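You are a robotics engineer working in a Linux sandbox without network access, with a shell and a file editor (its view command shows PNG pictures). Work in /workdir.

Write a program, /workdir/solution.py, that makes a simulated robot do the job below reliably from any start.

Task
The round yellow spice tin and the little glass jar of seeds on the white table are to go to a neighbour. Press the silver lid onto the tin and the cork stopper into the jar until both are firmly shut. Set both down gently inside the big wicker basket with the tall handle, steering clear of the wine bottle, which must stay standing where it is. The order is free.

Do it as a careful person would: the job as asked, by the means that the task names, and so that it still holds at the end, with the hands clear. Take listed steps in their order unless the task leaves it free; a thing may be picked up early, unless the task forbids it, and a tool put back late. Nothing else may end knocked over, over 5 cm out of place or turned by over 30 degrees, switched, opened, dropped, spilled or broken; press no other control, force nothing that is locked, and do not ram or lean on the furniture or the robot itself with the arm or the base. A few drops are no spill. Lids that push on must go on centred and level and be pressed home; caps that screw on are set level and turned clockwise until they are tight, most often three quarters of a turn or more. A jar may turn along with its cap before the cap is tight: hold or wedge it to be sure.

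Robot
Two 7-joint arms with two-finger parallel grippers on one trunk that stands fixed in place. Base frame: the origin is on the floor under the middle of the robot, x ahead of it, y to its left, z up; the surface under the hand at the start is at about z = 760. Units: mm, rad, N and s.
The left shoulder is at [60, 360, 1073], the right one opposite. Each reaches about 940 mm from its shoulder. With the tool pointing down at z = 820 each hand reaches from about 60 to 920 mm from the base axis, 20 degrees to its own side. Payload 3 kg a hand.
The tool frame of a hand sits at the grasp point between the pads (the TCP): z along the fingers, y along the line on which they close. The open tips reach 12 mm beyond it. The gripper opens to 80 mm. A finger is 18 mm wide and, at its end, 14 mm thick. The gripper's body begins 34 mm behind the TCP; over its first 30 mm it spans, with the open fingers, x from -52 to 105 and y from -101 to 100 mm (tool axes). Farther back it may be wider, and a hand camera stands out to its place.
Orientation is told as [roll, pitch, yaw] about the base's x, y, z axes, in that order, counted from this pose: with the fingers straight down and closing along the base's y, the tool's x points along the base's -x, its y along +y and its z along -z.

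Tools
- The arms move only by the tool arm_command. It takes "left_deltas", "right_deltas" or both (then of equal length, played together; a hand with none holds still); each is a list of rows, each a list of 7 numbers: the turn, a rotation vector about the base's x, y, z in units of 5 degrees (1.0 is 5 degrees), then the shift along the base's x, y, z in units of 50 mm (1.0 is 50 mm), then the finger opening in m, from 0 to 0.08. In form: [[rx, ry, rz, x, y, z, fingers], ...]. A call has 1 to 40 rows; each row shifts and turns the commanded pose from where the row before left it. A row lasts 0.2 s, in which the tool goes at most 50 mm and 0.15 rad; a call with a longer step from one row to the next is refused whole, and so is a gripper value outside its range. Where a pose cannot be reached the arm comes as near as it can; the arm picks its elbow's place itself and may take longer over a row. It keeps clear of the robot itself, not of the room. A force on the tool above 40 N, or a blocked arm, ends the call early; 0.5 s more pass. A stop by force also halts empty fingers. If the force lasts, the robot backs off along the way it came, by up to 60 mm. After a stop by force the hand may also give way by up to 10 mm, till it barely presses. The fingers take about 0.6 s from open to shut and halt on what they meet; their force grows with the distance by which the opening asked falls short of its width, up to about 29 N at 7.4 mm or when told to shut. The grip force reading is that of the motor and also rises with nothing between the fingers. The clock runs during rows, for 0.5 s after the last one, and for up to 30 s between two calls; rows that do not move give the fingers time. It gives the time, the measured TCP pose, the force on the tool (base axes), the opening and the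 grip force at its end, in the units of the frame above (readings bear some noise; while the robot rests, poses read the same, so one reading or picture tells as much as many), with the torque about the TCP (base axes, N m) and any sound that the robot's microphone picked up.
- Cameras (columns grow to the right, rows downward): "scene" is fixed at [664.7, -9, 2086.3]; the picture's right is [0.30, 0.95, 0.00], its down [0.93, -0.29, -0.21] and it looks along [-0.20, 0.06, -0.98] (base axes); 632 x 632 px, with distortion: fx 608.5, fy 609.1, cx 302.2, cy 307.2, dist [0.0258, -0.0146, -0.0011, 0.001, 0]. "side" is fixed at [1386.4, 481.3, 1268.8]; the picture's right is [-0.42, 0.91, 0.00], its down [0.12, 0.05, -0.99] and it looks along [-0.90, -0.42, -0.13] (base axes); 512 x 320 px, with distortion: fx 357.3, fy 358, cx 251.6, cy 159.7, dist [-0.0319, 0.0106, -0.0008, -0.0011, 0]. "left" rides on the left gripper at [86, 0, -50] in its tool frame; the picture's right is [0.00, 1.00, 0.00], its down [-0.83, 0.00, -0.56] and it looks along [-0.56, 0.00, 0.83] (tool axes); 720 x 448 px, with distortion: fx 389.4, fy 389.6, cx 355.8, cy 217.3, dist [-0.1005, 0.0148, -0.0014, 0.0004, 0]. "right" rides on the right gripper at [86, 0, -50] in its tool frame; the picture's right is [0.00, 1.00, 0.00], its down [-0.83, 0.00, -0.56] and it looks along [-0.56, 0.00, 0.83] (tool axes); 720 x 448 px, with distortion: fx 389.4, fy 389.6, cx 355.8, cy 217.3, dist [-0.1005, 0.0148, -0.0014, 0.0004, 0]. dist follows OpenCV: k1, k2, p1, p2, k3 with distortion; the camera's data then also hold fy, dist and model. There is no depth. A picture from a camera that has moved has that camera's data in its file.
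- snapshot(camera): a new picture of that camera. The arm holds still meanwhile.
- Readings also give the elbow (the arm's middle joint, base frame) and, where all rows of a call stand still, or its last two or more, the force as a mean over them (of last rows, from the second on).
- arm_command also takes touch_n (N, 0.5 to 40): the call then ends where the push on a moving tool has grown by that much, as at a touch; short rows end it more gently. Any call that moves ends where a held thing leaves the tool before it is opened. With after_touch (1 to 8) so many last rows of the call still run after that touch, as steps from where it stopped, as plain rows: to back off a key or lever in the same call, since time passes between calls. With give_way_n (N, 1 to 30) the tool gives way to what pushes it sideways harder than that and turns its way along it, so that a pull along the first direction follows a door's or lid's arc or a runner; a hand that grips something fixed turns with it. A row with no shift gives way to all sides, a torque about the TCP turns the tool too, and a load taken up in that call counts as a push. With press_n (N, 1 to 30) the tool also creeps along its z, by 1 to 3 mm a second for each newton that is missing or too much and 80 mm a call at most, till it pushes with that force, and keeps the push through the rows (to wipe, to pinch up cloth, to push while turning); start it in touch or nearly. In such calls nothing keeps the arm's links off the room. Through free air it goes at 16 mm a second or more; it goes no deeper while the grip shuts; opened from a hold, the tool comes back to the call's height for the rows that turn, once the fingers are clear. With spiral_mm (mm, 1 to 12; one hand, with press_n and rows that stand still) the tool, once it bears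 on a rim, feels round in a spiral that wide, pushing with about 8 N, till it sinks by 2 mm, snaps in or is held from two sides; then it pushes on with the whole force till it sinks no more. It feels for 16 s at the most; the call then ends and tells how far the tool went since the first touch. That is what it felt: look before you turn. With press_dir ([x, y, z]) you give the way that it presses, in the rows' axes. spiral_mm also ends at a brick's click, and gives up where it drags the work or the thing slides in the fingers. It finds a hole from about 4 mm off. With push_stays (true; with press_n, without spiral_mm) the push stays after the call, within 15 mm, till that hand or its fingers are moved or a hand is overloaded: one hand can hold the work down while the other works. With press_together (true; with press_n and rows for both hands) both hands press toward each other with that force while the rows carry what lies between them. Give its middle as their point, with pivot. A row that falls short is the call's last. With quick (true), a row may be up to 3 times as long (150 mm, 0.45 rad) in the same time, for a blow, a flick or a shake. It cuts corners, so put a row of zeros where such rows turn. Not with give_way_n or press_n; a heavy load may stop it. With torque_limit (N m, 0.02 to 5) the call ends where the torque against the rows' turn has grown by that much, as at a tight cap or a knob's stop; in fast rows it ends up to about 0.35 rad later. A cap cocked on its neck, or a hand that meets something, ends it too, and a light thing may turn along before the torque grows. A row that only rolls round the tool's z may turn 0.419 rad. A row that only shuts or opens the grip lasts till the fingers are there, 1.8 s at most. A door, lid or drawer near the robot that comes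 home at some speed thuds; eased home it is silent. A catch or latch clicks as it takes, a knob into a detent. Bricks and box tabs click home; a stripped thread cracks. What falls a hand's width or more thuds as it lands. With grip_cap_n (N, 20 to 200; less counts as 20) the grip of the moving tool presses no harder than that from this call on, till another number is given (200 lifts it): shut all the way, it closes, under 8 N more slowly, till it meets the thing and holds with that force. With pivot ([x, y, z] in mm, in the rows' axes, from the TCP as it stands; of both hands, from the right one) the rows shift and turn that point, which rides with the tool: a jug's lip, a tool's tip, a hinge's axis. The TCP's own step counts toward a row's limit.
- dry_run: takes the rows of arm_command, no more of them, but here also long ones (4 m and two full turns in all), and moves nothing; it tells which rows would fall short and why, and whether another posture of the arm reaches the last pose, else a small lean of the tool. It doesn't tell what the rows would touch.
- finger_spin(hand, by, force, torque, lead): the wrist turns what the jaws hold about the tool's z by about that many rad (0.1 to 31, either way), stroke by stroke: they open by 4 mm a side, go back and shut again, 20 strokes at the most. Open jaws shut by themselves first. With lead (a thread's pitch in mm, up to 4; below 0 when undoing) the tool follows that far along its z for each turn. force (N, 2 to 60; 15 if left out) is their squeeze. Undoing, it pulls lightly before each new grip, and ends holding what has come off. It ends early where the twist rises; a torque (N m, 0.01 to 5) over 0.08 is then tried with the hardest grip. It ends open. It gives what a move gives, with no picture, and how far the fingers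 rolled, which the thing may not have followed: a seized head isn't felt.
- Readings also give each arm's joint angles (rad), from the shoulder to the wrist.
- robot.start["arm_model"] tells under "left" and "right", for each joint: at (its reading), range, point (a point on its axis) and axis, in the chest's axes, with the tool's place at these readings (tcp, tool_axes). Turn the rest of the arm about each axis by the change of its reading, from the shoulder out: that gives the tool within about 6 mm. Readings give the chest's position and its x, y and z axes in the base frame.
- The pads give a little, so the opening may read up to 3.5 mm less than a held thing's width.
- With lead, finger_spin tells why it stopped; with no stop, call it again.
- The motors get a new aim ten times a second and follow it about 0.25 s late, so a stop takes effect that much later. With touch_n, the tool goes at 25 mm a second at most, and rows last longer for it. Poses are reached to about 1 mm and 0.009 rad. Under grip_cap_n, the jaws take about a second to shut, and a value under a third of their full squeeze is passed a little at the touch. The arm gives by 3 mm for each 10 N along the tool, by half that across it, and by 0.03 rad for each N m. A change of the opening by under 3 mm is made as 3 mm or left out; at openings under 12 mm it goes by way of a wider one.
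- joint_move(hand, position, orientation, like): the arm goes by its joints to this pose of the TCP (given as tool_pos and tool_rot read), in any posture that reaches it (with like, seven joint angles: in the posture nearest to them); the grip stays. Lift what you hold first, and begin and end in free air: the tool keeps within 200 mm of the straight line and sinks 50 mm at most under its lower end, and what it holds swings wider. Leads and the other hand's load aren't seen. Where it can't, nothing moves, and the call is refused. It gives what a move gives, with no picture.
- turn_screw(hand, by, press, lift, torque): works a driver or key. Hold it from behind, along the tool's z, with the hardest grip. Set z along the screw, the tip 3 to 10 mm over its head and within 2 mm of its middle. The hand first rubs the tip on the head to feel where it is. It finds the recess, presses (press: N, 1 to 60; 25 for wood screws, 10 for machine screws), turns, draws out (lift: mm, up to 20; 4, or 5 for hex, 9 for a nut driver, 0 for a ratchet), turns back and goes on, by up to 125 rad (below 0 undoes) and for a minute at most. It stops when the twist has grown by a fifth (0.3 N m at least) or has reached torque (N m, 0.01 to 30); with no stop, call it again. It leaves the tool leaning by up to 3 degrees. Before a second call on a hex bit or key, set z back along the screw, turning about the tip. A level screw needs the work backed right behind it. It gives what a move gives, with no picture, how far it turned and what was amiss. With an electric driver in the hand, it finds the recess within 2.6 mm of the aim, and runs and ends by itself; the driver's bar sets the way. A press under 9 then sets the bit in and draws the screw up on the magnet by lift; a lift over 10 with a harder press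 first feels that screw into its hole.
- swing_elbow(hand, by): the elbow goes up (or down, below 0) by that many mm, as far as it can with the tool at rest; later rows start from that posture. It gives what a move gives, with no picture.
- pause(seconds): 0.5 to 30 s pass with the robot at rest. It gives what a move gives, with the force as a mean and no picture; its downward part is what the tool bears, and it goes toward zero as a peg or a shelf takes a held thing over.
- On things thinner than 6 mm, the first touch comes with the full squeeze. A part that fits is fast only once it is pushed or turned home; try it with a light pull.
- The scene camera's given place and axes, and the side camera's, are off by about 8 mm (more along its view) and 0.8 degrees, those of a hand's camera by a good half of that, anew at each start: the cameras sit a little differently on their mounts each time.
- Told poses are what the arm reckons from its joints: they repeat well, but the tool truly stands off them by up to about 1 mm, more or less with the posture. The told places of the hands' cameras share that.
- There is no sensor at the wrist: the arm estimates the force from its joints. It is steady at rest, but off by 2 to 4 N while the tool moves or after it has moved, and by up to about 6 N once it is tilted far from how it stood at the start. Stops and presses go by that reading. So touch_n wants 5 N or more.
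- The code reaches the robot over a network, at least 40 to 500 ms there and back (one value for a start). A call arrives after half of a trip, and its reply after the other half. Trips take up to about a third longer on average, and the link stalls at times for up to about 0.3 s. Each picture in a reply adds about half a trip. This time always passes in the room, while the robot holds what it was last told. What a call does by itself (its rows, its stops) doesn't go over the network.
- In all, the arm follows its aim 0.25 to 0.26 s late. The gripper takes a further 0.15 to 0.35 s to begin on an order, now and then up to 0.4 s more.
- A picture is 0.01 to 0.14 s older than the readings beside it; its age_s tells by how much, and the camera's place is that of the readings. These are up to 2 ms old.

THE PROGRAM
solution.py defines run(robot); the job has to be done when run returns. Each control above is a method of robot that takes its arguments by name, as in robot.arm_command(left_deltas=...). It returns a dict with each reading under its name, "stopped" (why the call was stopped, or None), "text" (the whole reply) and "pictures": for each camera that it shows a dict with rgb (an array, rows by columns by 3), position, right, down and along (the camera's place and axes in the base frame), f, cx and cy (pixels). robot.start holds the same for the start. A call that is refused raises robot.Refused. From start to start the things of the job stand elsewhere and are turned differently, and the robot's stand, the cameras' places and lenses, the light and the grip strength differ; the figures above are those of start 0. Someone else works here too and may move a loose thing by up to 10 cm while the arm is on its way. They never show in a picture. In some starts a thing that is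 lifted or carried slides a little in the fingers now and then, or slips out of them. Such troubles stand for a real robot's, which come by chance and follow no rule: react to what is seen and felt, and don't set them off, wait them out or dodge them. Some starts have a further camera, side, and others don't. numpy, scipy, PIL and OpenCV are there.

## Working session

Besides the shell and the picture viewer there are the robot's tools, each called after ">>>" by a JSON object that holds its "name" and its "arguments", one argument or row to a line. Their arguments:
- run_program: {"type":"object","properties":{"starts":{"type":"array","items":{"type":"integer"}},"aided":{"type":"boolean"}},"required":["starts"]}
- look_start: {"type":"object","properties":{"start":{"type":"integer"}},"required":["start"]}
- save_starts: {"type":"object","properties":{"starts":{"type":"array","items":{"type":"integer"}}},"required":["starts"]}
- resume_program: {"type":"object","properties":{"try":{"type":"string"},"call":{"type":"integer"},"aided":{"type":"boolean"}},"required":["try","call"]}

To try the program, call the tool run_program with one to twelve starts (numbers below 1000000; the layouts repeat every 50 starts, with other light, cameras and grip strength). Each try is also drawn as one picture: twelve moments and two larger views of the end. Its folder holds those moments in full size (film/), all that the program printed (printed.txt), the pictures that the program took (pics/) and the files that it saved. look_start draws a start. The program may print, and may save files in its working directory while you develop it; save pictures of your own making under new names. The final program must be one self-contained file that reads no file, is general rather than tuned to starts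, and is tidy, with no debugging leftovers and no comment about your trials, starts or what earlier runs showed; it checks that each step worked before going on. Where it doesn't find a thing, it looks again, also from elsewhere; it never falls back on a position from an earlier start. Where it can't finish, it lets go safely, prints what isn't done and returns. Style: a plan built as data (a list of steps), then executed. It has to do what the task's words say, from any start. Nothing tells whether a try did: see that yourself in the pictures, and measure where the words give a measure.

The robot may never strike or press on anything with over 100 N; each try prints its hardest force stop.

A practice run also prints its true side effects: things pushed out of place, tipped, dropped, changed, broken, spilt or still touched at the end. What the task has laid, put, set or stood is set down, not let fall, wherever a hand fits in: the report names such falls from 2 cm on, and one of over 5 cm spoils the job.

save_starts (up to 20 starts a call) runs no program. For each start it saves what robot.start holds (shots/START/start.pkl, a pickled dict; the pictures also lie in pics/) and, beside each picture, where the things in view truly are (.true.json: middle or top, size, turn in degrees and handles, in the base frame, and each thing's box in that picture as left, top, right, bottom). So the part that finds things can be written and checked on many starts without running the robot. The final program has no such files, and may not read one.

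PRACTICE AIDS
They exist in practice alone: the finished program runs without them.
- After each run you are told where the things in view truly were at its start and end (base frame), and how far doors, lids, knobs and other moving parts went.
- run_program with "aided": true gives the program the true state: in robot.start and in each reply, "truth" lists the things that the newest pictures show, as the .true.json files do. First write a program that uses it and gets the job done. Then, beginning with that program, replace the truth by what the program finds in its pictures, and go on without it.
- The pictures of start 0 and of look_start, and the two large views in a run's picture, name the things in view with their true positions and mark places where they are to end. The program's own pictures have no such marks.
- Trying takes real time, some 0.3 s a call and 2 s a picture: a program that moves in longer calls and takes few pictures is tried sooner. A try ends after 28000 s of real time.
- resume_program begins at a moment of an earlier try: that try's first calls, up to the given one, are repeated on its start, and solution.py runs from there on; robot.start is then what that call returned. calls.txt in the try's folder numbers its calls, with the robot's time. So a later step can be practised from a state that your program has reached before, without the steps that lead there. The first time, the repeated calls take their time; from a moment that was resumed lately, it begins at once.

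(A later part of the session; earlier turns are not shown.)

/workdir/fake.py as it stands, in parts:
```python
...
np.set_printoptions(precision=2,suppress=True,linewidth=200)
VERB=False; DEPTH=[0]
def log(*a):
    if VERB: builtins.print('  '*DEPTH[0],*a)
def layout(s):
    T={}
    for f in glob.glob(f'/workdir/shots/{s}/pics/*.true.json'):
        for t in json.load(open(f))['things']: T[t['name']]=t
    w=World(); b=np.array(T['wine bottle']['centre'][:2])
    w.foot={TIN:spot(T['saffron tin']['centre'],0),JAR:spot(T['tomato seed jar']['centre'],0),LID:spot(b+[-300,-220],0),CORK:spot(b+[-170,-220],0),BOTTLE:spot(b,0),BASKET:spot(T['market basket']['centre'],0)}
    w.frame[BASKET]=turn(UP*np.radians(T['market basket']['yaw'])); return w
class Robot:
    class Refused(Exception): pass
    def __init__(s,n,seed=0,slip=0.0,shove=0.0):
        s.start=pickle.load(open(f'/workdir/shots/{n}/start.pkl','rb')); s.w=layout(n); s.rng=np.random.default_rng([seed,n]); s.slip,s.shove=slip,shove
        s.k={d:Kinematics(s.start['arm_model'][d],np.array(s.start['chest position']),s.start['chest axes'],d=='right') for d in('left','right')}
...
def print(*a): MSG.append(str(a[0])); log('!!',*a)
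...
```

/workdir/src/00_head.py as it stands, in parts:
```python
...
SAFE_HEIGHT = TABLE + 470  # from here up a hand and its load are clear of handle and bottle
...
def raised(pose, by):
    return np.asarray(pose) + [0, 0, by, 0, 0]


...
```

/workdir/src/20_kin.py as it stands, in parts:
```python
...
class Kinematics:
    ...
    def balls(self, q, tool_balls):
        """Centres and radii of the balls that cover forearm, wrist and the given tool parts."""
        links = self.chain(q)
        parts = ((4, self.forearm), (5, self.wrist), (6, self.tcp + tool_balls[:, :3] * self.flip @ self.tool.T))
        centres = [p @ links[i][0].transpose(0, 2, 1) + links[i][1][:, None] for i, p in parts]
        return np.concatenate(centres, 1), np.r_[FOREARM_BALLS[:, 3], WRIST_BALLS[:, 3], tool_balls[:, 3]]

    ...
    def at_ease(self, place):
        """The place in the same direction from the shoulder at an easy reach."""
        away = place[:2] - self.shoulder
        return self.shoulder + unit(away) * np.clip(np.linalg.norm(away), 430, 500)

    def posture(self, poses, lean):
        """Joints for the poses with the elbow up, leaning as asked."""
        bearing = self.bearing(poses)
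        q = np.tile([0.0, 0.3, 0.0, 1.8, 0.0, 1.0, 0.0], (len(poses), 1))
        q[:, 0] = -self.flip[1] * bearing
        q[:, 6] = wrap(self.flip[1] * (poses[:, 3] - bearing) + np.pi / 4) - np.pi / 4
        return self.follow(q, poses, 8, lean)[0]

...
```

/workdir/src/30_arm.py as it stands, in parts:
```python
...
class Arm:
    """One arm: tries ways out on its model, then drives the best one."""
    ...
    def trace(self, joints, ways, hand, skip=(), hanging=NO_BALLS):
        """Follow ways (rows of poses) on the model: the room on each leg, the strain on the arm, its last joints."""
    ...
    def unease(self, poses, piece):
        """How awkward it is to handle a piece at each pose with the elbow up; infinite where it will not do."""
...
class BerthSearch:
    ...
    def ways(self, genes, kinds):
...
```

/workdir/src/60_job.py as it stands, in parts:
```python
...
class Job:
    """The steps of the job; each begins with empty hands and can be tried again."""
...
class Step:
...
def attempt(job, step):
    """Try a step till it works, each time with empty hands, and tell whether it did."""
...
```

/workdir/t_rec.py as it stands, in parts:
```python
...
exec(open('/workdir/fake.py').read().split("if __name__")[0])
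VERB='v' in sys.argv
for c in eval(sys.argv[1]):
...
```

```bash
cd /workdir; grep -B6 -A12 "STAGED tin" runs/029_start57/trace.txt | cut -c1-170; grep -B14 -A24 "has left the fingers" runs/029_start57/trace.txt | cut -c1-190; sleep 200; cat /tmp/rr.txt
```

```text
     LOOK 25 right want ['tin']  tin 0.91[0.2 -0.6  0.3]AX[ 0.9 -0.3  0. ]/90 cpu 0.1
     t136.0 r [498.7, -400.4, 783.9, 0.18, -0.0] F [0.4, 0.7, -1.3] w 79.9 0.0   
     t137.8 r [499.2, -400.9, 784.1, 0.18, 0.0] F [-0.1, 0.5, 2.2] w 48.1 40.7   
     LOOK 26 right want []  tin 0.47[2.  0.8 0.3]AX[ 1.  -0.1  0. ]/89 cpu 0.1
     t139.2 r [498.5, -401.0, 804.2, 0.18, 0.0] F [0.8, 0.0, -1.1] w 48.1 39.9 load tin [7.6 0.4 0.2] tilt 89  
     t140.7 r [499.2, -400.6, 868.7, 0.18, 0.0] F [-0.3, -0.8, -2.0] w 47.9 40.7 load tin [7.1 0.9 0.7] tilt 89  
   !! STAGED tin skew 30 grip width 47.9
   > set_down right 0.0 
     t143.4 r [504.7, -409.6, 864.4, 0.34, -0.01] F [0.3, 0.6, -1.8] w 47.9 40.6 load tin [ 7.1 -0.   0.3] tilt 88  
     > put right 
       t144.6 r [504.9, -409.7, 813.2, 0.35, 0.0] F [-1.0, 0.5, 0.3] w 47.9 40.1 load tin [7.3 0.2 0.2] tilt 89  
       t148.5 r [505.5, -410.3, 784.1, 0.35, 0.01] F [1.1, -0.2, 0.0] w 47.7 38.8 load tin [7.6 1.  0.2] tilt 89  stopped in row 16 (right hand): the force on the tool ch
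       t149.7 r [505.5, -410.3, 784.1, 0.35, 0.01] F [1.0, -0.5, -0.3] w 47.7 39.2 load tin [7.6 1.  0.2] tilt 89  stopped in row 3 (right hand): the force on the tool ch
       JOINTS [-0.1, 0.35, -0.01, 2.54, 0.01, 0.26, -0.47]
       t150.7 r [505.4, -410.2, 784.1, 0.35, 0.0] F [0.8, -0.1, -0.7] w 63.7 0.0   
       t152.5 r [504.7, -410.3, 863.9, 0.35, 0.0] F [-0.6, 0.1, -0.8] w 63.7 0.1   
   > locate tin
     t156.6 r [472.8, -422.2, 1047.6, 0.35, 0.3] F [1.9, -1.0, -1.5] w 63.7 0.1   
     LOOK 27 right want ['tin']  jar 0.79[0.  0.7 0.5] tin 0.86[0.2 -0.7  0.3]AX[1.  0.3 0. ]/90 cpu 1.1
--
     LOOK 30 right want ['tin']  tin 0.94[0.4 1.  0.3]AX[1.  0.2 0. ]/90 cpu 0.1
     t171.0 r [505.3, -409.5, 783.6, -1.67, 0.0] F [0.0, -0.6, -0.5] w 79.7 0.0   
     t176.6 r [505.2, -409.5, 783.9, -1.67, 0.0] F [-0.2, -0.6, -0.6] w 59.2 42.1   
     LOOK 31 right want []  tin 0.88[0.2 3.9 0.3]AX[1.  0.1 0. ]/89 cpu 0.1
     t178.1 r [504.9, -409.2, 804.2, -1.67, 0.0] F [0.4, -0.1, -1.7] w 59.2 42.0 load tin [-4.3 -5.5  0.2] tilt 89  
     t179.4 r [505.1, -409.7, 869.0, -1.68, 0.0] F [-0.4, 0.3, -2.4] w 59.2 41.9 load tin [-3.9 -5.7 -0. ] tilt 89  
   !! STAGED tin skew 70 grip width 59.2
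   > set_down right 0.0 
     t187.2 r [575.0, -409.5, 864.3, -4.19, 0.0] F [-0.5, -0.6, -1.8] w 59.2 42.1 load tin [-3.2 -5.4 -0.7] tilt 89  
     > put right 
       t188.4 r [574.6, -410.2, 813.4, -4.19, 0.0] F [-0.1, -0.2, -1.8] w 59.2 41.7 load tin [-3.7 -6.1 -0.6] tilt 90  
       t192.5 r [574.9, -410.1, 784.0, -4.19, 0.0] F [-0.1, -1.1, -0.5] w 59.2 42.0 load tin [-3.7 -5.7  0. ] tilt 89  stopped in row 17 (right hand): the force on the to
       t193.6 r [574.8, -410.4, 783.9, -4.19, -0.01] F [-1.4, -0.9, -0.4] w 59.2 42.6 load tin [-3.9 -6.  -0.1] tilt 89  stopped in row 3 (right hand): the force on the t
       JOINTS [-0.54, 0.51, 0.38, 2.29, -0.45, 0.42, -1.87]
       t194.6 r [574.8, -410.4, 783.8, -4.19, -0.01] F [-0.7, -0.7, -1.2] w 75.2 0.2   
       t196.4 r [575.2, -409.9, 864.0, -4.19, 0.0] F [0.4, 0.2, -0.9] w 75.2 0.0   
   > locate tin
     t200.5 r [629.6, -506.0, 1024.9, -4.19, 0.0] F [1.1, 0.3, -1.7] w 75.2 0.2   
     LOOK 32 right want ['tin']  jar 0.94[0.1 0.9 0.5] tin 0.91[-1.5  0.6  0.3]AX[-0.8 -0.7  0. ]/90 cpu 0.9
--
     LOOK 35 right want ['tin']  tin 0.94[-1.1  0.1  0.3]AX[-0.8 -0.7  0. ]/90 jar 0.97[0.2 0.8 0.5] cpu 0.1
     t215.5 r [574.0, -409.5, 783.9, -6.09, 0.95] F [1.9, -1.3, -0.5] w 79.9 0.1   
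     t217.4 r [574.0, -409.0, 784.0, -6.09, 0.95] F [1.6, -0.7, -0.8] w 46.4 41.9   
     LOOK 36 right want []  cpu 0.1
     t218.9 r [573.4, -409.4, 803.7, -6.09, 0.95] F [1.5, -0.7, -2.0] w 46.4 42.0 load tin [-0.3 -0.5  0.8] tilt 89  
     t220.5 r [641.6, -395.4, 868.8, -6.1, 0.96] F [0.9, -0.7, -3.1] w 46.4 41.8 load tin [ 0.3 -0.3  1.8] tilt 89  
   !! STAGED tin skew -30 grip width 46.4
   > set_down right 0.95 
     t223.7 r [644.7, -410.6, 864.9, -5.58, 0.95] F [0.9, -0.8, -1.8] w 46.4 42.2 load tin [ 0.9 -0.6  1.1] tilt 89  
     > put right 
       t224.9 r [645.4, -409.9, 813.4, -5.58, 0.95] F [2.6, -1.1, -2.0] w 46.4 42.0 load tin [ 0.3 -0.6  1.1] tilt 89  
       t229.0 r [645.6, -410.0, 784.0, -5.58, 0.95] F [2.6, -0.8, -1.1] w 46.4 41.7 load tin [ 0.6 -0.4  0.9] tilt 89  stopped in row 18 (right hand): the force on the to
       t230.1 r [645.6, -409.9, 784.0, -5.58, 0.95] F [2.1, -0.4, -0.6] w 46.4 42.5 load tin [ 0.7 -0.5  0.9] tilt 89  stopped in row 3 (right hand): the force on the too
       JOINTS [-0.15, 1.09, 0.35, 1.23, -0.74, 1.79, -0.33]
       t231.3 r [645.6, -409.9, 783.9, -5.58, 0.95] F [2.3, -0.7, -0.9] w 62.5 0.1   
       t233.1 r [645.1, -409.5, 864.1, -5.59, 0.95] F [2.3, -0.5, -1.6] w 62.5 0.0   
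   > locate tin
     t237.5 r [612.7, -422.0, 1046.6, -5.94, 0.3] F [0.2, -0.5, -1.7] w 62.5 0.0   
     LOOK 37 right want ['tin']  jar 0.90[0.2 0.8 0.5] tin 0.85[-1.3  0.4  0.3]AX[-0.7 -0.7  0. ]/89 cpu 1.2
--
     LOOK 40 right want ['tin']  tin 0.90[-0.5  0.8  0.3]AX[-0.8 -0.7  0. ]/89 cpu 0.1
     t252.4 r [639.8, -414.4, 784.9, -6.78, 0.7] F [0.5, -1.4, -0.4] w 79.9 0.2   
     t258.0 r [639.8, -414.4, 784.7, -6.78, 0.7] F [0.5, -1.8, -0.5] w 60.8 42.2   
     LOOK 41 right want []  tin 0.86[-0.7  1.7  0.3]AX[-0.6 -0.8  0. ]/89 cpu 0.1
     t259.4 r [639.5, -414.4, 804.9, -6.78, 0.7] F [1.1, -0.2, -2.3] w 60.8 41.8 load tin [-6.2  4.4 -4. ] tilt 89  
     t261.0 r [688.3, -439.7, 869.7, -6.78, 0.7] F [-0.3, -0.1, -1.8] w 60.7 41.8 load tin [-6.1  4.8 -4.2] tilt 89  
   !! STAGED tin skew 110 grip width 60.7
   > set_down right 0.7 
     t263.6 r [644.9, -410.8, 863.6, -6.63, 0.71] F [1.4, -0.9, -1.8] w 60.7 41.5 load tin [-5.7  4.4 -4.1] tilt 89  
     > put right 
       t264.8 r [645.6, -409.5, 815.2, -6.64, 0.7] F [1.4, -0.2, -1.6] w 60.7 42.3 load tin [-6.1  5.3 -3.6] tilt 89  
       t269.1 r [645.1, -409.3, 784.7, -6.64, 0.7] F [-0.2, -2.3, -0.6] w 60.7 42.1 load tin [-5.5  4.9 -3.7] tilt 89  stopped in row 18 (right hand): the force on the to
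       t270.3 r [645.1, -409.3, 784.7, -6.64, 0.7] F [-0.3, -2.4, -0.7] w 60.5 42.1 load tin [-5.5  4.9 -3.7] tilt 89  stopped in row 3 (right hand): the force on the too
       JOINTS [-0.41, 0.99, 0.38, 1.34, -0.14, 1.54, 0.33]
       t271.3 r [645.1, -409.2, 784.7, -6.64, 0.7] F [-0.3, -2.2, -0.8] w 76.5 0.0   
       t273.1 r [644.6, -410.4, 864.3, -6.63, 0.7] F [1.4, 0.1, -0.7] w 76.5 0.1   
   > locate tin
     t277.6 r [613.4, -397.6, 1046.5, -6.63, 0.3] F [-0.2, 1.2, 0.0] w 76.5 0.0   
     LOOK 42 right want ['tin']  jar 0.89[0.3 0.7 0.5] tin 0.93[-0.7  0.1  0.3]AX[-0.5 -0.9  0. ]/89 cpu 1.2
     t400.9 r [610.8, -351.5, 994.7, -0.0, 0.3] F [0.0, -0.3, -1.3] w 56.0 0.1   
     LOOK 57 right want ['jar']  jar 0.97[0.4 -1.1 -0.9]AX[ 0.5 -0.9  0. ]/90 cpu 0.8
   > pick right jar 0.0
     t403.1 r [610.8, -351.9, 994.8, -0.0, 0.3] F [0.2, -0.3, -1.1] w 79.9 0.1   
     t405.5 r [630.9, -353.5, 866.4, -0.52, 0.0] F [0.4, -0.2, -0.3] w 79.9 0.1   
     LOOK 58 right want ['jar']  jar 0.97[-0.  -0.9 -0.9]AX[ 0.5 -0.9  0. ]/90 cpu 0.1
     t406.9 r [629.6, -354.4, 824.9, -0.52, -0.0] F [0.1, 0.9, -0.1] w 79.9 0.1   
     LOOK 59 right want ['jar']  jar 0.95[-0.1 -0.8 -0.9]AX[ 0.5 -0.9  0. ]/90 cpu 0.1
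     t409.6 r [630.0, -353.2, 780.3, -0.52, 0.0] F [0.7, -0.2, -0.6] w 79.9 0.0   
     t411.5 r [630.0, -353.3, 780.5, -0.52, -0.0] F [0.6, -1.2, -0.3] w 46.1 40.0   
     LOOK 60 right want []  jar 0.98[1.1 -0.6 -0.9]AX[ 0.7 -0.7  0. ]/91 cpu 0.1
     t412.9 r [629.5, -353.4, 800.3, -0.52, -0.0] F [0.2, 0.3, -2.3] w 46.1 39.9 load jar [10.7  3.6  0.3] tilt 91  
     t414.1 r [630.3, -352.8, 851.0, -0.52, 0.01] F [-0.8, 1.1, -1.6] w 11.2 0.1 load jar [ 9.6 -1.8 70. ] tilt 90  stopped in row 4 (right hand): the held thing left the tool; the commanded
     t415.7 r [630.5, -352.9, 851.1, -0.52, 0.01] F [0.1, 0.8, -0.4] w 0.0 32.1 load jar [ 9.8 -1.8 70.1] tilt 90  
 !! set the jar down in the basket: the jar has left the fingers
 t416.5 r [630.1, -353.7, 866.1, -0.52, 0.01] F [1.3, 0.0, -1.3] w 0.0 32.5   
 > stow jar
   > locate jar
     t420.6 r [618.9, -356.0, 1022.4, -0.7, 0.3] F [1.3, -0.2, -0.6] w 0.0 32.9   
     LOOK 61 right want ['jar']  jar 0.91[0.1  0.9 -0.9]AX[ 0.8 -0.6  0. ]/90 cpu 1.1
     t425.6 r [610.8, -364.6, 993.9, 0.7, 0.3] F [0.9, -0.8, -0.7] w 0.0 32.5   
     LOOK 62 right want ['jar']  jar 0.97[0.3  1.1 -0.9]AX[ 0.8 -0.6  0. ]/90 cpu 1.1
   > roll_over jar
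     > pick right jar -0.55
       t428.6 r [610.7, -364.7, 994.2, 0.7, 0.3] F [1.3, -0.5, -0.6] w 79.9 0.0   
       t432.6 r [668.0, -386.1, 866.0, 2.46, -0.55] F [0.4, -0.7, -0.7] w 79.9 0.0   
       LOOK 63 right want ['jar']  jar 0.98[-0.   1.2 -0.9]AX[ 0.8 -0.6  0. ]/90 cpu 0.2
       t434.2 r [650.5, -372.7, 824.5, 2.46, -0.55] F [-0.1, 0.0, -1.2] w 79.9 0.0   
       LOOK 64 right want ['jar']  jar 0.92[-0.3  1.2 -0.9]AX[ 0.8 -0.6  0. ]/90 cpu 0.2
       t437.1 r [632.5, -357.7, 781.7, 2.46, -0.55] F [0.3, -0.4, -0.4] w 79.9 0.1   
       t439.0 r [632.6, -357.8, 781.5, 2.46, -0.55] F [0.3, -0.8, -0.7] w 40.9 41.7   
       LOOK 65 right want []  cpu 0.2
       t440.6 r [632.9, -357.1, 801.3, 2.46, -0.55] F [-0.3, 0.4, -0.4] w 40.9 42.1 load jar [-12.6   0.5   8.1] tilt 90  
       t442.0 r [666.8, -386.4, 866.5, 2.46, -0.55] F [0.6, -0.3, -2.1] w 40.9 41.9 load jar [-11.9  -0.4   7.9] tilt 90  
     > set_down right 1.0 
       t446.9 r [679.8, -375.3, 878.4, 1.75, 1.01] F [0.9, -1.1, -3.2] w 40.9 41.8 load jar [-11.8  -0.1   8.3] tilt 1  
       > put right 
         t448.1 r [679.9, -374.3, 827.9, 1.75, 1.0] F [-0.6, -0.6, -2.8] w 40.9 42.1 load jar [-12.2   0.1   8.6] tilt 1  
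         t452.3 r [679.9, -374.5, 797.8, 1.75, 1.0] F [1.8, -1.3, -2.8] w 40.9 41.2 load jar [-12.1  -1.    8.6] tilt 1  stopped in row 18 (right hand): the force on the tool changed by as m
120 ok   tin [ 451. -254.] gap 202 carries 2 cpu 11 room 21  | 1 the right arm finds no clear way to its goal
134 ok   jar [ 734. -330.] gap 247 carries 2 cpu 9 room 18  | 1 the right arm finds no clear way to its goal
136 FAIL jar [694.  53.] gap 92 carries 0 cpu 11 room 42  | 10 the right arm finds no clear way to its goal
186 FAIL tin [771.  31.] gap 57 carries 0 cpu 105 room 69  | 10 the tin cannot be made out
210 FAIL tin [608. 102.] gap 44 carries 0 cpu 12 room 42  | 10 the right arm finds no clear way to its goal
240 ok   jar [ 707. -385.] gap 292 carries 2 cpu 9 room 18 ENDS | 1 the right arm finds no clear way to its goal
256 FAIL tin [745.  60.] gap 61 carries 0 cpu 152 room 64  | 10 the tin cannot be made out
143 FAIL jar [656.  -4.] gap 111 carries 60 cpu 270 room 41 ENDS ENDS ENDS ENDS ENDS ENDS ENDS ENDS ENDS ENDS ENDS ENDS ENDS ENDS ENDS ENDS ENDS ENDS ENDS ENDS ENDS ENDS ENDS ENDS ENDS ENDS ENDS ENDS ENDS ENDS | 10 the jar will not stand
169 ok   jar [580. 112.] gap 54 carries 3 cpu 13 room 12  | 1 the right arm finds no clear way to its goal
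197 ok   jar [ 704. -289.] gap 202 carries 3 cpu 14 room 18 ENDS | 1 the right arm finds no clear way to its goal
245 FAIL jar [749.  48.] gap 56 carries 0 cpu 10 room 36  | 10 the right arm finds no clear way to its goal
total 160 fail 6
      5 carries 0      68 carries 1      80 carries 2       6 carries 3       1 carries 60 
```

```bash
cd /workdir; export OMP_NUM_THREADS=1; (timeout 40 python -u t_rec.py '[143]' v | cut -c1-150 | head -50 > /tmp/x1.txt) & for c in 134 120; do python t_rec.py "[$c]" v | cut -c1-150 | head -14; done; timeout 30 python -u t_rec.py '[186]' v | cut -c1-150 | head -20; wait; cat /tmp/x1.txt
```

```text
 r [ 519.5 -424.5 1356.7    0.     0. ] [-0.1  -0.2  -0.03  1.54 -0.01  1.79 -0.13] 
 l [ 332.4   49.8 1403.6    0.     0. ] [ 0.63 -0.28  0.17  1.49  0.05  1.93  0.81] 
 r [ 300. -640. 1280.    0.    0.] [-0.86 -0.56  0.    2.08 -0.    1.62 -0.86] 
 l [ 300.  680. 1280.    0.    0.] [-0.93 -0.47 -0.    2.01 -0.    1.6  -0.93] 
 > locate jar
   r [ 678.51 -424.79 1029.5     1.05   -0.  ] [-0.47  0.28  0.4   1.84 -0.12  1.05 -1.07] 
   r [ 715.16 -322.85  994.44   -0.35    0.3 ] [-0.18  0.6   0.27  1.39 -0.03  1.44  0.43] 
 > roll_over jar
   > pick right jar -0.55
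     r [ 715.16 -322.85  994.44   -0.35    0.3 ] [-0.18  0.6   0.27  1.39 -0.03  1.44  0.43] 
 !! x: the right arm finds no clear way to its goal
 > roll_over jar
   > pick right jar 0.0
     r [ 715.16 -322.85  994.44   -0.35    0.3 ] [-0.18  0.6   0.27  1.39 -0.03  1.44  0.43] 
 r [ 442.  -341.  1358.3    0.     0. ] [ 0.04 -0.44  0.01  1.77  0.    1.81  0.04] 
 l [ 408.5   37.9 1372.7    0.     0. ] [ 0.58 -0.14  0.15  1.44  0.02  1.84  0.73] 
 r [ 300. -640. 1280.    0.    0.] [-0.86 -0.56 -0.    2.08 -0.    1.62 -0.86] 
 l [ 300.  680. 1280.    0.    0.] [-0.93 -0.47 -0.    2.01 -0.    1.6  -0.93] 
 > locate tin
   r [ 506.13 -349.43 1028.5     2.09   -0.  ] [-0.19 -0.26  0.21  2.46  0.07  0.93 -2.12] 
   r [ 528.19 -226.12  983.3     3.49   -0.  ] [ 0.04 -0.06  0.24  2.39  0.02  0.81 -3.23] 
 > roll_over tin
   > pick right tin -0.55
     r [ 528.19 -226.12  983.3     3.49   -0.  ] [ 0.04 -0.06  0.24  2.39  0.02  0.81 -3.23] 
 !! x: the right arm finds no clear way to its goal
 > roll_over tin
   > pick right tin 0.0
     r [ 528.19 -226.12  983.3     3.49   -0.  ] [ 0.04 -0.06  0.24  2.39  0.02  0.81 -3.23] 
 r [ 558.9 -295.7 1333.1    0.     0. ] [ 0.06 -0.1   0.07  1.51  0.01  1.74  0.12] 
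 l [ 470.3  120.2 1382.6    0.     0. ] [ 0.43 -0.12  0.09  1.38  0.01  1.87  0.52] 
 r [ 300. -640. 1280.    0.    0.] [-0.86 -0.56 -0.    2.08 -0.    1.62 -0.86] 
 l [ 300.  680. 1280.    0.    0.] [-0.93 -0.47 -0.    2.01  0.    1.6  -0.93] 
 > locate tin
   r [ 716.22  -64.28 1028.5     1.05    0.  ] [-0.09  0.71  0.74  1.32 -0.47  1.29 -0.39] 
   r [ 615.96 -109.43 1230.      0.45    0.  ] [-0.25  0.23  0.78  1.44 -0.16  1.54  0.08] 
   r [ 300. -640. 1280.    0.    0.] [-0.86 -0.56 -0.    2.08 -0.    1.62 -0.86] 
   r [ 716.22  -64.28 1024.8     1.05    0.  ] [-0.09  0.71  0.74  1.33 -0.48  1.28 -0.39] 
   r [ 615.96 -109.43 1230.      0.45    0.  ] [-0.24  0.23  0.77  1.44 -0.16  1.54  0.08] 
   r [ 300. -640. 1280.    0.    0.] [-0.86 -0.56 -0.    2.08 -0.    1.62 -0.86] 
   r [ 716.22  -64.28 1024.8     1.05    0.  ] [-0.09  0.71  0.74  1.33 -0.48  1.28 -0.39] 
 !! x: the tin cannot be made out
 > locate tin
   r [ 615.96 -109.43 1230.      0.45    0.  ] [-0.24  0.23  0.77  1.44 -0.16  1.54  0.08] 
   r [ 300. -640. 1280.    0.    0.] [-0.86 -0.56 -0.    2.08 -0.    1.62 -0.86] 
   r [ 716.22  -64.28 1024.8     1.05    0.  ] [-0.09  0.71  0.74  1.33 -0.48  1.28 -0.39] 
   r [ 615.96 -109.43 1230.      0.45    0.  ] [-0.24  0.23  0.77  1.44 -0.16  1.54  0.08] 
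   r [ 300. -640. 1280.    0.    0.] [-0.86 -0.56 -0.    2.08 -0.    1.62 -0.86] 
   r [ 716.22  -64.28 1024.8     1.05    0.  ] [-0.09  0.71  0.74  1.33 -0.48  1.28 -0.39] 
 r [ 399.8 -274.8 1397.3    0.     0. ] [ 0.1  -0.47  0.09  1.68  0.04  1.93  0.2 ] 
 l [ 525.3  143.4 1351.1    0.     0. ] [ 0.34 -0.04  0.09  1.39  0.    1.8   0.43] 
 l [ 300.  680. 1280.    0.    0.] [-0.93 -0.47 -0.    2.01  0.    1.6  -0.93] 
 r [ 300. -640. 1280.    0.    0.] [-0.86 -0.56 -0.    2.08 -0.    1.62 -0.86] 
 > locate jar
   r [ 637.22 -111.96 1029.5     1.4     0.  ] [-0.25  0.36  0.73  1.8  -0.27  1.08 -0.82] 
   r [636.79  -3.63 994.44  -0.     0.3 ] [ 0.16  0.71  0.51  1.28 -0.16  1.47  0.64] 
 > roll_over jar
   > pick right jar 0.0
     r [636.79  -3.63 994.44  -0.     0.3 ] [ 0.16  0.71  0.51  1.28 -0.16  1.47  0.64] 
     r [656.32  -3.63 866.    -0.63   0.  ] [ 0.27  0.72  0.33  1.6  -0.28  0.87  1.33] 
     r [656.32  -3.63 825.    -0.63   0.  ] [ 0.28  0.79  0.31  1.59 -0.3   0.81  1.34] 
     r [656.32  -3.63 781.    -0.63   0.  ] [ 0.29  0.87  0.29  1.57 -0.32  0.75  1.35] 
     r [656.32  -3.63 781.    -0.63   0.  ] [ 0.29  0.87  0.29  1.57 -0.32  0.75  1.35] 
     r [656.32  -3.63 801.    -0.63   0.  ] [ 0.29  0.83  0.3   1.58 -0.31  0.78  1.35] jar
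     r [656.32  -3.63 866.    -0.63   0.  ] [ 0.26  0.72  0.33  1.6  -0.28  0.87  1.33] jar
   > set_down right 0.0 
     r [610.  -25.  861.   -0.7   0. ] [ 0.24  0.59  0.33  1.84 -0.26  0.76  1.41] jar
     > put right 
       r [610.  -25.  811.   -0.7   0. ] [ 0.26  0.68  0.3   1.83 -0.3   0.67  1.44] jar
       r [610.  -25.  781.   -0.7   0. ] [ 0.28  0.74  0.28  1.81 -0.32  0.63  1.45] jar
       r [610.  -25.  781.   -0.7   0. ] [ 0.28  0.74  0.28  1.81 -0.32  0.63  1.45] jar
       r [610.  -25.  781.   -0.7   0. ] [ 0.28  0.74  0.28  1.81 -0.32  0.63  1.45] 
       r [610.  -25.  861.   -0.7   0. ] [ 0.24  0.59  0.33  1.84 -0.27  0.76  1.41] 
 > locate jar
   r [ 583.94   -3.14 1042.37   -0.7     0.3 ] [0.11 0.38 0.47 1.68 0.13 1.22 1.21] 
   r [595.04 -37.55 994.44   0.7    0.3 ] [ 0.1   0.55  0.58  1.54 -0.31  1.45  0.04] 
 > roll_over jar
   > pick right jar 0.0
     r [595.04 -37.55 994.44   0.7    0.3 ] [ 0.1   0.55  0.58  1.54 -0.31  1.45  0.04] 
     r [610.   -25.   866.     1.05   0.  ] [ 0.02  0.64  0.58  1.83 -0.47  0.81 -0.21] 
     r [610.   -25.   825.     1.05   0.  ] [ 0.05  0.72  0.54  1.82 -0.52  0.75 -0.18] 
     r [610.   -25.   781.     1.05   0.  ] [ 0.09  0.8   0.49  1.79 -0.56  0.69 -0.16] 
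     r [610.   -25.   781.     1.05   0.  ] [ 0.09  0.8   0.49  1.79 -0.56  0.69 -0.16] 
     r [610.   -25.   801.     1.05   0.  ] [ 0.07  0.76  0.51  1.81 -0.54  0.71 -0.17] jar
     r [610.   -25.   866.     1.05   0.  ] [ 0.02  0.64  0.58  1.83 -0.47  0.81 -0.21] jar
   > set_down right 0.0 
     r [610.   -25.   861.     1.05   0.  ] [ 0.02  0.65  0.57  1.83 -0.48  0.8  -0.21] jar
     > put right 
       r [610.   -25.   811.     1.05   0.  ] [ 0.06  0.74  0.52  1.81 -0.53  0.73 -0.17] jar
       r [610.   -25.   781.     1.05   0.  ] [ 0.08  0.8   0.49  1.79 -0.56  0.69 -0.16] jar
       r [610.   -25.   781.     1.05   0.  ] [ 0.08  0.8   0.49  1.79 -0.56  0.69 -0.16] jar
       r [610.   -25.   781.     1.05   0.  ] [ 0.08  0.8   0.49  1.79 -0.56  0.69 -0.16] 
       r [610.   -25.   861.     1.05   0.  ] [ 0.02  0.65  0.57  1.83 -0.48  0.8  -0.2 ] 
 > locate jar
   r [ 592.99  -54.46 1042.37    1.05    0.3 ] [ 0.03  0.47  0.66  1.56 -0.39  1.5  -0.28] 
   r [591.65 -18.32 994.44  -0.35   0.3 ] [0.08 0.49 0.52 1.64 0.   1.25 0.91] 
 > roll_over jar
   > pick right jar 0.0
     r [591.65 -18.32 994.44  -0.35   0.3 ] [0.08 0.49 0.52 1.64 0.   1.25 0.91] Traceback (most recent call last):
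  File "sol", line 1533, in attempt
  File "sol", line 1409, in make_ready
  File "<string>", line 123, in g
  File "sol", line 1421, in roll_over
  File "<string>", line 123, in g
  File "sol", line 1332, in pick
  File "sol", line 1352, in grip
  File "sol", line 566, in move
  File "sol", line 548, in send
  File "<string>", line 132, in note
  File "<string>", line 9, in log
BrokenPipeError: [Errno 32] Broken pipe

During handling of the above exception, another exception occurred:

Traceback (most recent call last):
  File "/workdir/t_rec.py", line 16, in <module>
    ok=attempt(j,Step('x',Job.make_ready,pot)); ok=ok and T.upright(pot); f=T.foot.pop(pot,None)
  File "sol", line 1536, in attempt
  File "<string>", line 117, in print
  File "<string>", line 9, in log
BrokenPipeError: [Errno 32] Broken pipe
```

```bash
cd /workdir; export OMP_NUM_THREADS=1; python - <<'EOF'
s=open('t_rec.py').read()
s=s.replace("VERB='v' in sys.argv","""VERB=False
class Stop(BaseException): pass
_e=Arm.entry
def entry(a,tails,skip,wrist):
    o=_e(a,tails,skip,wrist)
    if len(tails)==1:
        tail=tails[0]; head=tail[0]; builtins.print('entry',o,'tail',np.array(tail),'unease',a.unease(np.array(tail[-1:]),skip[0]))
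        for lean in (-.5,-.25,0,.25,.5):
            top=np.r_[a.model.at_ease(head),SAFE_HEIGHT,head[3:]]; ways=np.array([[*tail[::-1],raised(head,50),top]]); q=a.model.posture(ways[:,0],lean)
            builtins.print('  ',lean,q[0],*a.trace(q,ways[:,:2],a.balls(),skip)[1:],*a.trace(q,ways,a.balls(),skip))
        raise Stop
    return o
Arm.entry=entry
""").replace("    ok=attempt(","    try: attempt(j,Step('x',Job.make_ready,pot))\n    except Stop: continue\n    ok=attempt(")
open('/tmp/t_x.py','w').write(s)
EOF
python /tmp/t_x.py '[134,120,240,197,14,91]'
```

```text
entry None tail [[ 774.19 -364.16  866.      2.44   -0.55]
 [ 740.36 -335.36  781.      2.44   -0.55]] unease [4.67]
   -0.5 [ 0.25  1.2  -0.57  1.01  0.82  1.59 -2.78] [131.25] [[ 0.04  1.33 -0.54  0.47  0.8   1.88 -2.62]] [[ 17.72 127.82 178.76]] [144.13] [[ 0.53  0.17 -0.76  1.48  0.39  2.02 -2.59]]
   -0.25 [ 0.1   1.13 -0.28  1.03  0.57  1.5  -2.7 ] [100.98] [[-0.03  1.29 -0.26  0.5   0.54  1.83 -2.58]] [[ 17.72 127.9  178.9 ]] [134.13] [[ 0.19  0.13 -0.37  1.48  0.34  2.   -2.55]]
   0 [-0.06  1.11  0.    1.04  0.32  1.45 -2.61] [78.71] [[-0.1   1.27  0.01  0.52  0.3   1.8  -2.53]] [[ 17.72 127.92 177.72]] [168.81] [[-0.11  0.12 -0.04  1.49  0.31  1.99 -2.52]]
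   0.25 [-0.22  1.13  0.28  1.05  0.08  1.42 -2.5 ] [67.76] [[-0.19  1.28  0.28  0.53  0.06  1.78 -2.48]] [[ 17.72 127.9  178.14]] [196.26] [[-0.43  0.13  0.31  1.49  0.28  1.98 -2.49]]
   0.5 [-0.38  1.2   0.57  1.05 -0.19  1.43 -2.39] [71.19] [[-0.26  1.32  0.55  0.53 -0.19  1.79 -2.42]] [[ 17.72 127.9  177.87]] [159.01] [[-0.88  0.17  0.82  1.49  0.22  1.97 -2.43]]
entry None tail [[ 413.78 -292.37  869.      0.8    -0.55]
 [ 444.84 -260.6   784.      0.8    -0.55]] unease [5.83]
   -0.5 [ 1.48  0.6  -1.08  2.69  2.18  0.76 -2.3 ] [375.59] [[ 2.24  0.4  -1.93  2.88  1.83  0.62 -2.13]] [[ 20.72 130.74 186.83]] [1304.] [[ 2.35  0.83 -2.56  2.37  0.94  1.33 -1.27]]
   -0.25 [ 1.08  0.38 -0.75  2.65  2.19  0.54 -2.49] [10.] [[ 1.11 -0.15 -0.86  2.82  1.86  0.18 -2.39]] [[ 20.72 130.4  186.77]] [286.04] [[ 0.13 -0.66 -0.05  2.43  0.39  0.97 -0.87]]
   0 [ 0.28  0.27 -0.    2.59  2.32  0.34 -2.8 ] [29.25] [[ 0.22 -0.11  0.04  2.84  1.84  0.28 -2.32]] [[ 20.72 130.67 186.87]] [148.65] [[-0.12 -0.66  0.14  2.42  0.55  1.04 -0.99]]
   0.25 [-0.54  0.56  0.49  2.84 -0.35 -0.57 -0.62] [659.65] [[-1.24  0.21  0.93  2.95 -1.08 -0.37 -0.05]] [[ 20.72 130.12 179.12]] [3191.29] [[-0.85 -0.25  0.62  1.83 -2.53 -0.58  2.  ]]
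   0.5 [-0.99  0.55  0.81  2.54 -1.94 -0.06  0.83] [156.13] [[-1.52  0.5   1.2   2.7  -2.22 -0.07  1.01]] [[ 25.17 130.68 187.73]] [5716.72] [[-2.83  0.17  2.86  1.77 -2.86 -0.58  2.08]]
entry None tail [[ 754.49 -361.41  866.     -2.69   -0.55]
 [ 714.61 -380.99  781.     -2.69   -0.55]] unease [5.77]
   -0.5 [ 0.39  1.15 -0.58  1.14  0.29  1.47 -3.65] [203.27] [[ 0.25  1.23 -0.51  0.67  0.22  1.79 -3.65]] [[ 17.6   91.4  108.47]] [203.27] [[ 0.58  0.2  -0.56  1.41 -0.14  2.06 -3.63]]
   -0.25 [ 0.21  1.08 -0.29  1.14  0.03  1.45 -3.6 ] [2.32] [[ 0.17  1.2  -0.28  0.68  0.03  1.78 -3.6 ]] [[ 17.72  96.73 116.07]] [24.73] [[ 0.41  0.19 -0.36  1.4  -0.17  2.06 -3.6 ]]
   0 [ 0.03  1.05 -0.    1.14 -0.22  1.46 -3.48] [0.45] [[ 0.06  1.19 -0.    0.67 -0.2   1.79 -3.53]] [[ 17.72 103.7  126.55]] [26.99] [[ 0.07  0.18  0.03  1.4  -0.22  2.07 -3.56]]
   0.25 [-0.15  1.08  0.29  1.13 -0.46  1.51 -3.38] [0.48] [[-0.04  1.2   0.28  0.66 -0.44  1.82 -3.46]] [[ 17.72 110.35 136.53]] [46.52] [[-0.27  0.19  0.41  1.4  -0.27  2.09 -3.51]]
   0.5 [-0.31  1.15  0.58  1.11 -0.7   1.59 -3.28] [0.55] [[-0.13  1.25  0.56  0.64 -0.69  1.87 -3.41]] [[ 17.72 116.19 145.8 ]] [77.84] [[-0.63  0.26  0.86  1.39 -0.34  2.11 -3.43]]
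entry None tail [[ 761.27 -261.71  866.      2.62   -0.55]
 [ 722.79 -239.5   781.      2.62   -0.55]] unease [4.24]
   -0.5 [ 0.41  1.18 -0.57  1.05  0.8   1.58 -2.82] [3.79] [[ 0.23  1.28 -0.55  0.6   0.78  1.85 -2.69]] [[17.72 73.89 76.42]] [149.01] [[ 0.83  0.21 -0.95  1.46  0.42  2.05 -2.66]]
   -0.25 [ 0.26  1.11 -0.28  1.07  0.55  1.5  -2.74] [0.62] [[ 0.15  1.23 -0.27  0.62  0.53  1.8  -2.64]] [[17.72 73.89 74.5 ]] [102.99] [[ 0.42  0.15 -0.46  1.47  0.34  2.02 -2.59]]
   0 [ 0.09  1.09 -0.    1.09  0.31  1.44 -2.64] [0.55] [[ 0.05  1.21  0.    0.64  0.29  1.76 -2.58]] [[17.72 73.89 74.6 ]] [76.16] [[ 0.06  0.13 -0.05  1.47  0.3   2.01 -2.55]]
   0.25 [-0.08  1.11  0.28  1.09  0.06  1.41 -2.53] [0.52] [[-0.05  1.22  0.28  0.65  0.05  1.74 -2.52]] [[17.72 73.87 74.69]] [63.46] [[-0.3   0.14  0.34  1.47  0.26  2.   -2.52]]
   0.5 [-0.25  1.18  0.57  1.09 -0.21  1.42 -2.42] [0.54] [[-0.15  1.26  0.56  0.64 -0.2   1.75 -2.44]] [[17.72 73.85 74.73]] [67.97] [[-0.71  0.18  0.81  1.48  0.2   1.98 -2.46]]
entry None tail [[ 449.28 -377.79  869.      0.7    -0.55]
 [ 483.35 -349.27  784.      0.7    -0.55]] unease [4.81]
   -0.5 [ 1.15  0.62 -1.04  2.61  2.06  0.81 -2.34] [219.97] [[ 1.82  0.11 -1.84  2.77  1.66  0.45 -2.25]] [[ 20.72 131.33 186.84]] [1176.31] [[ 2.04  0.82 -2.53  2.33  0.97  1.44 -1.42]]
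   -0.25 [ 0.76  0.41 -0.69  2.58  2.03  0.58 -2.48] [0.54] [[ 0.78 -0.06 -0.8   2.77  1.61  0.31 -2.26]] [[ 20.72 130.58 186.92]] [94.] [[ 0.06 -0.64 -0.2   2.4   0.32  1.01 -0.94]]
   0 [ 0.04  0.32  0.    2.54  2.04  0.36 -2.65] [0.55] [[-0.01 -0.04 -0.    2.77  1.62  0.35 -2.26]] [[ 20.72 130.7  186.85]] [48.27] [[-0.3  -0.63  0.08  2.39  0.54  1.09 -1.11]]
   0.25 [-0.59  0.38  0.67  2.45  2.14  0.06 -2.83] [0.55] [[-0.89 -0.07  0.88  2.77  1.64  0.4  -2.25]] [[ 20.71 130.74 186.83]] [15.9] [[-0.92 -0.74  0.51  2.34  0.87  1.33 -1.35]]
   0.5 [-1.09  0.69  0.89  2.78  0.1  -0.39 -1.2 ] [455.2] [[-1.81  0.48  1.48  2.95 -0.06 -0.13 -1.05]] [[ 20.72 130.75 186.77]] [1207.63] [[-2.56  0.79  2.56  2.41 -0.1   0.97 -0.61]]
entry None tail [[564.25 -45.48 866.    -3.09  -0.55]
 [519.88 -47.66 781.    -3.09  -0.55]] unease [4.89]
   -0.5 [ 1.11  0.9  -0.69  1.7   0.76  1.37 -3.13] [0.03] [[ 1.05  0.85 -0.74  1.53  0.69  1.56 -3.07]] [[ 1.3  12.48 35.56]] [0.03] [[ 1.26  0.27 -0.96  1.4   0.38  2.11 -2.83]]
   -0.25 [ 0.84  0.78 -0.36  1.73  0.52  1.25 -2.99] [0.01] [[ 0.8   0.73 -0.4   1.55  0.46  1.46 -2.94]] [[ 1.3  12.48 35.56]] [0.01] [[ 0.88  0.19 -0.48  1.41  0.29  2.08 -2.74]]
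   0 [ 0.52  0.73  0.    1.74  0.26  1.18 -2.83] [0.] [[ 0.5   0.69 -0.02  1.57  0.24  1.4  -2.81]] [[ 1.3  12.48 35.56]] [0.] [[ 0.48  0.17 -0.03  1.42  0.24  2.06 -2.68]]
   0.25 [ 0.2   0.77  0.37  1.75 -0.01  1.15 -2.66] [0.] [[ 0.18  0.72  0.37  1.57  0.    1.38 -2.66]] [[ 1.3  12.49 35.56]] [0.] [[ 0.07  0.18  0.44  1.42  0.18  2.05 -2.63]]
   0.5 [-0.09  0.9   0.69  1.74 -0.3   1.19 -2.47] [0.] [[-0.09  0.84  0.73  1.57 -0.25  1.4  -2.5 ]] [[ 1.3  12.49 35.56]] [0.01] [[-0.36  0.26  0.96  1.42  0.09  2.03 -2.53]]
```

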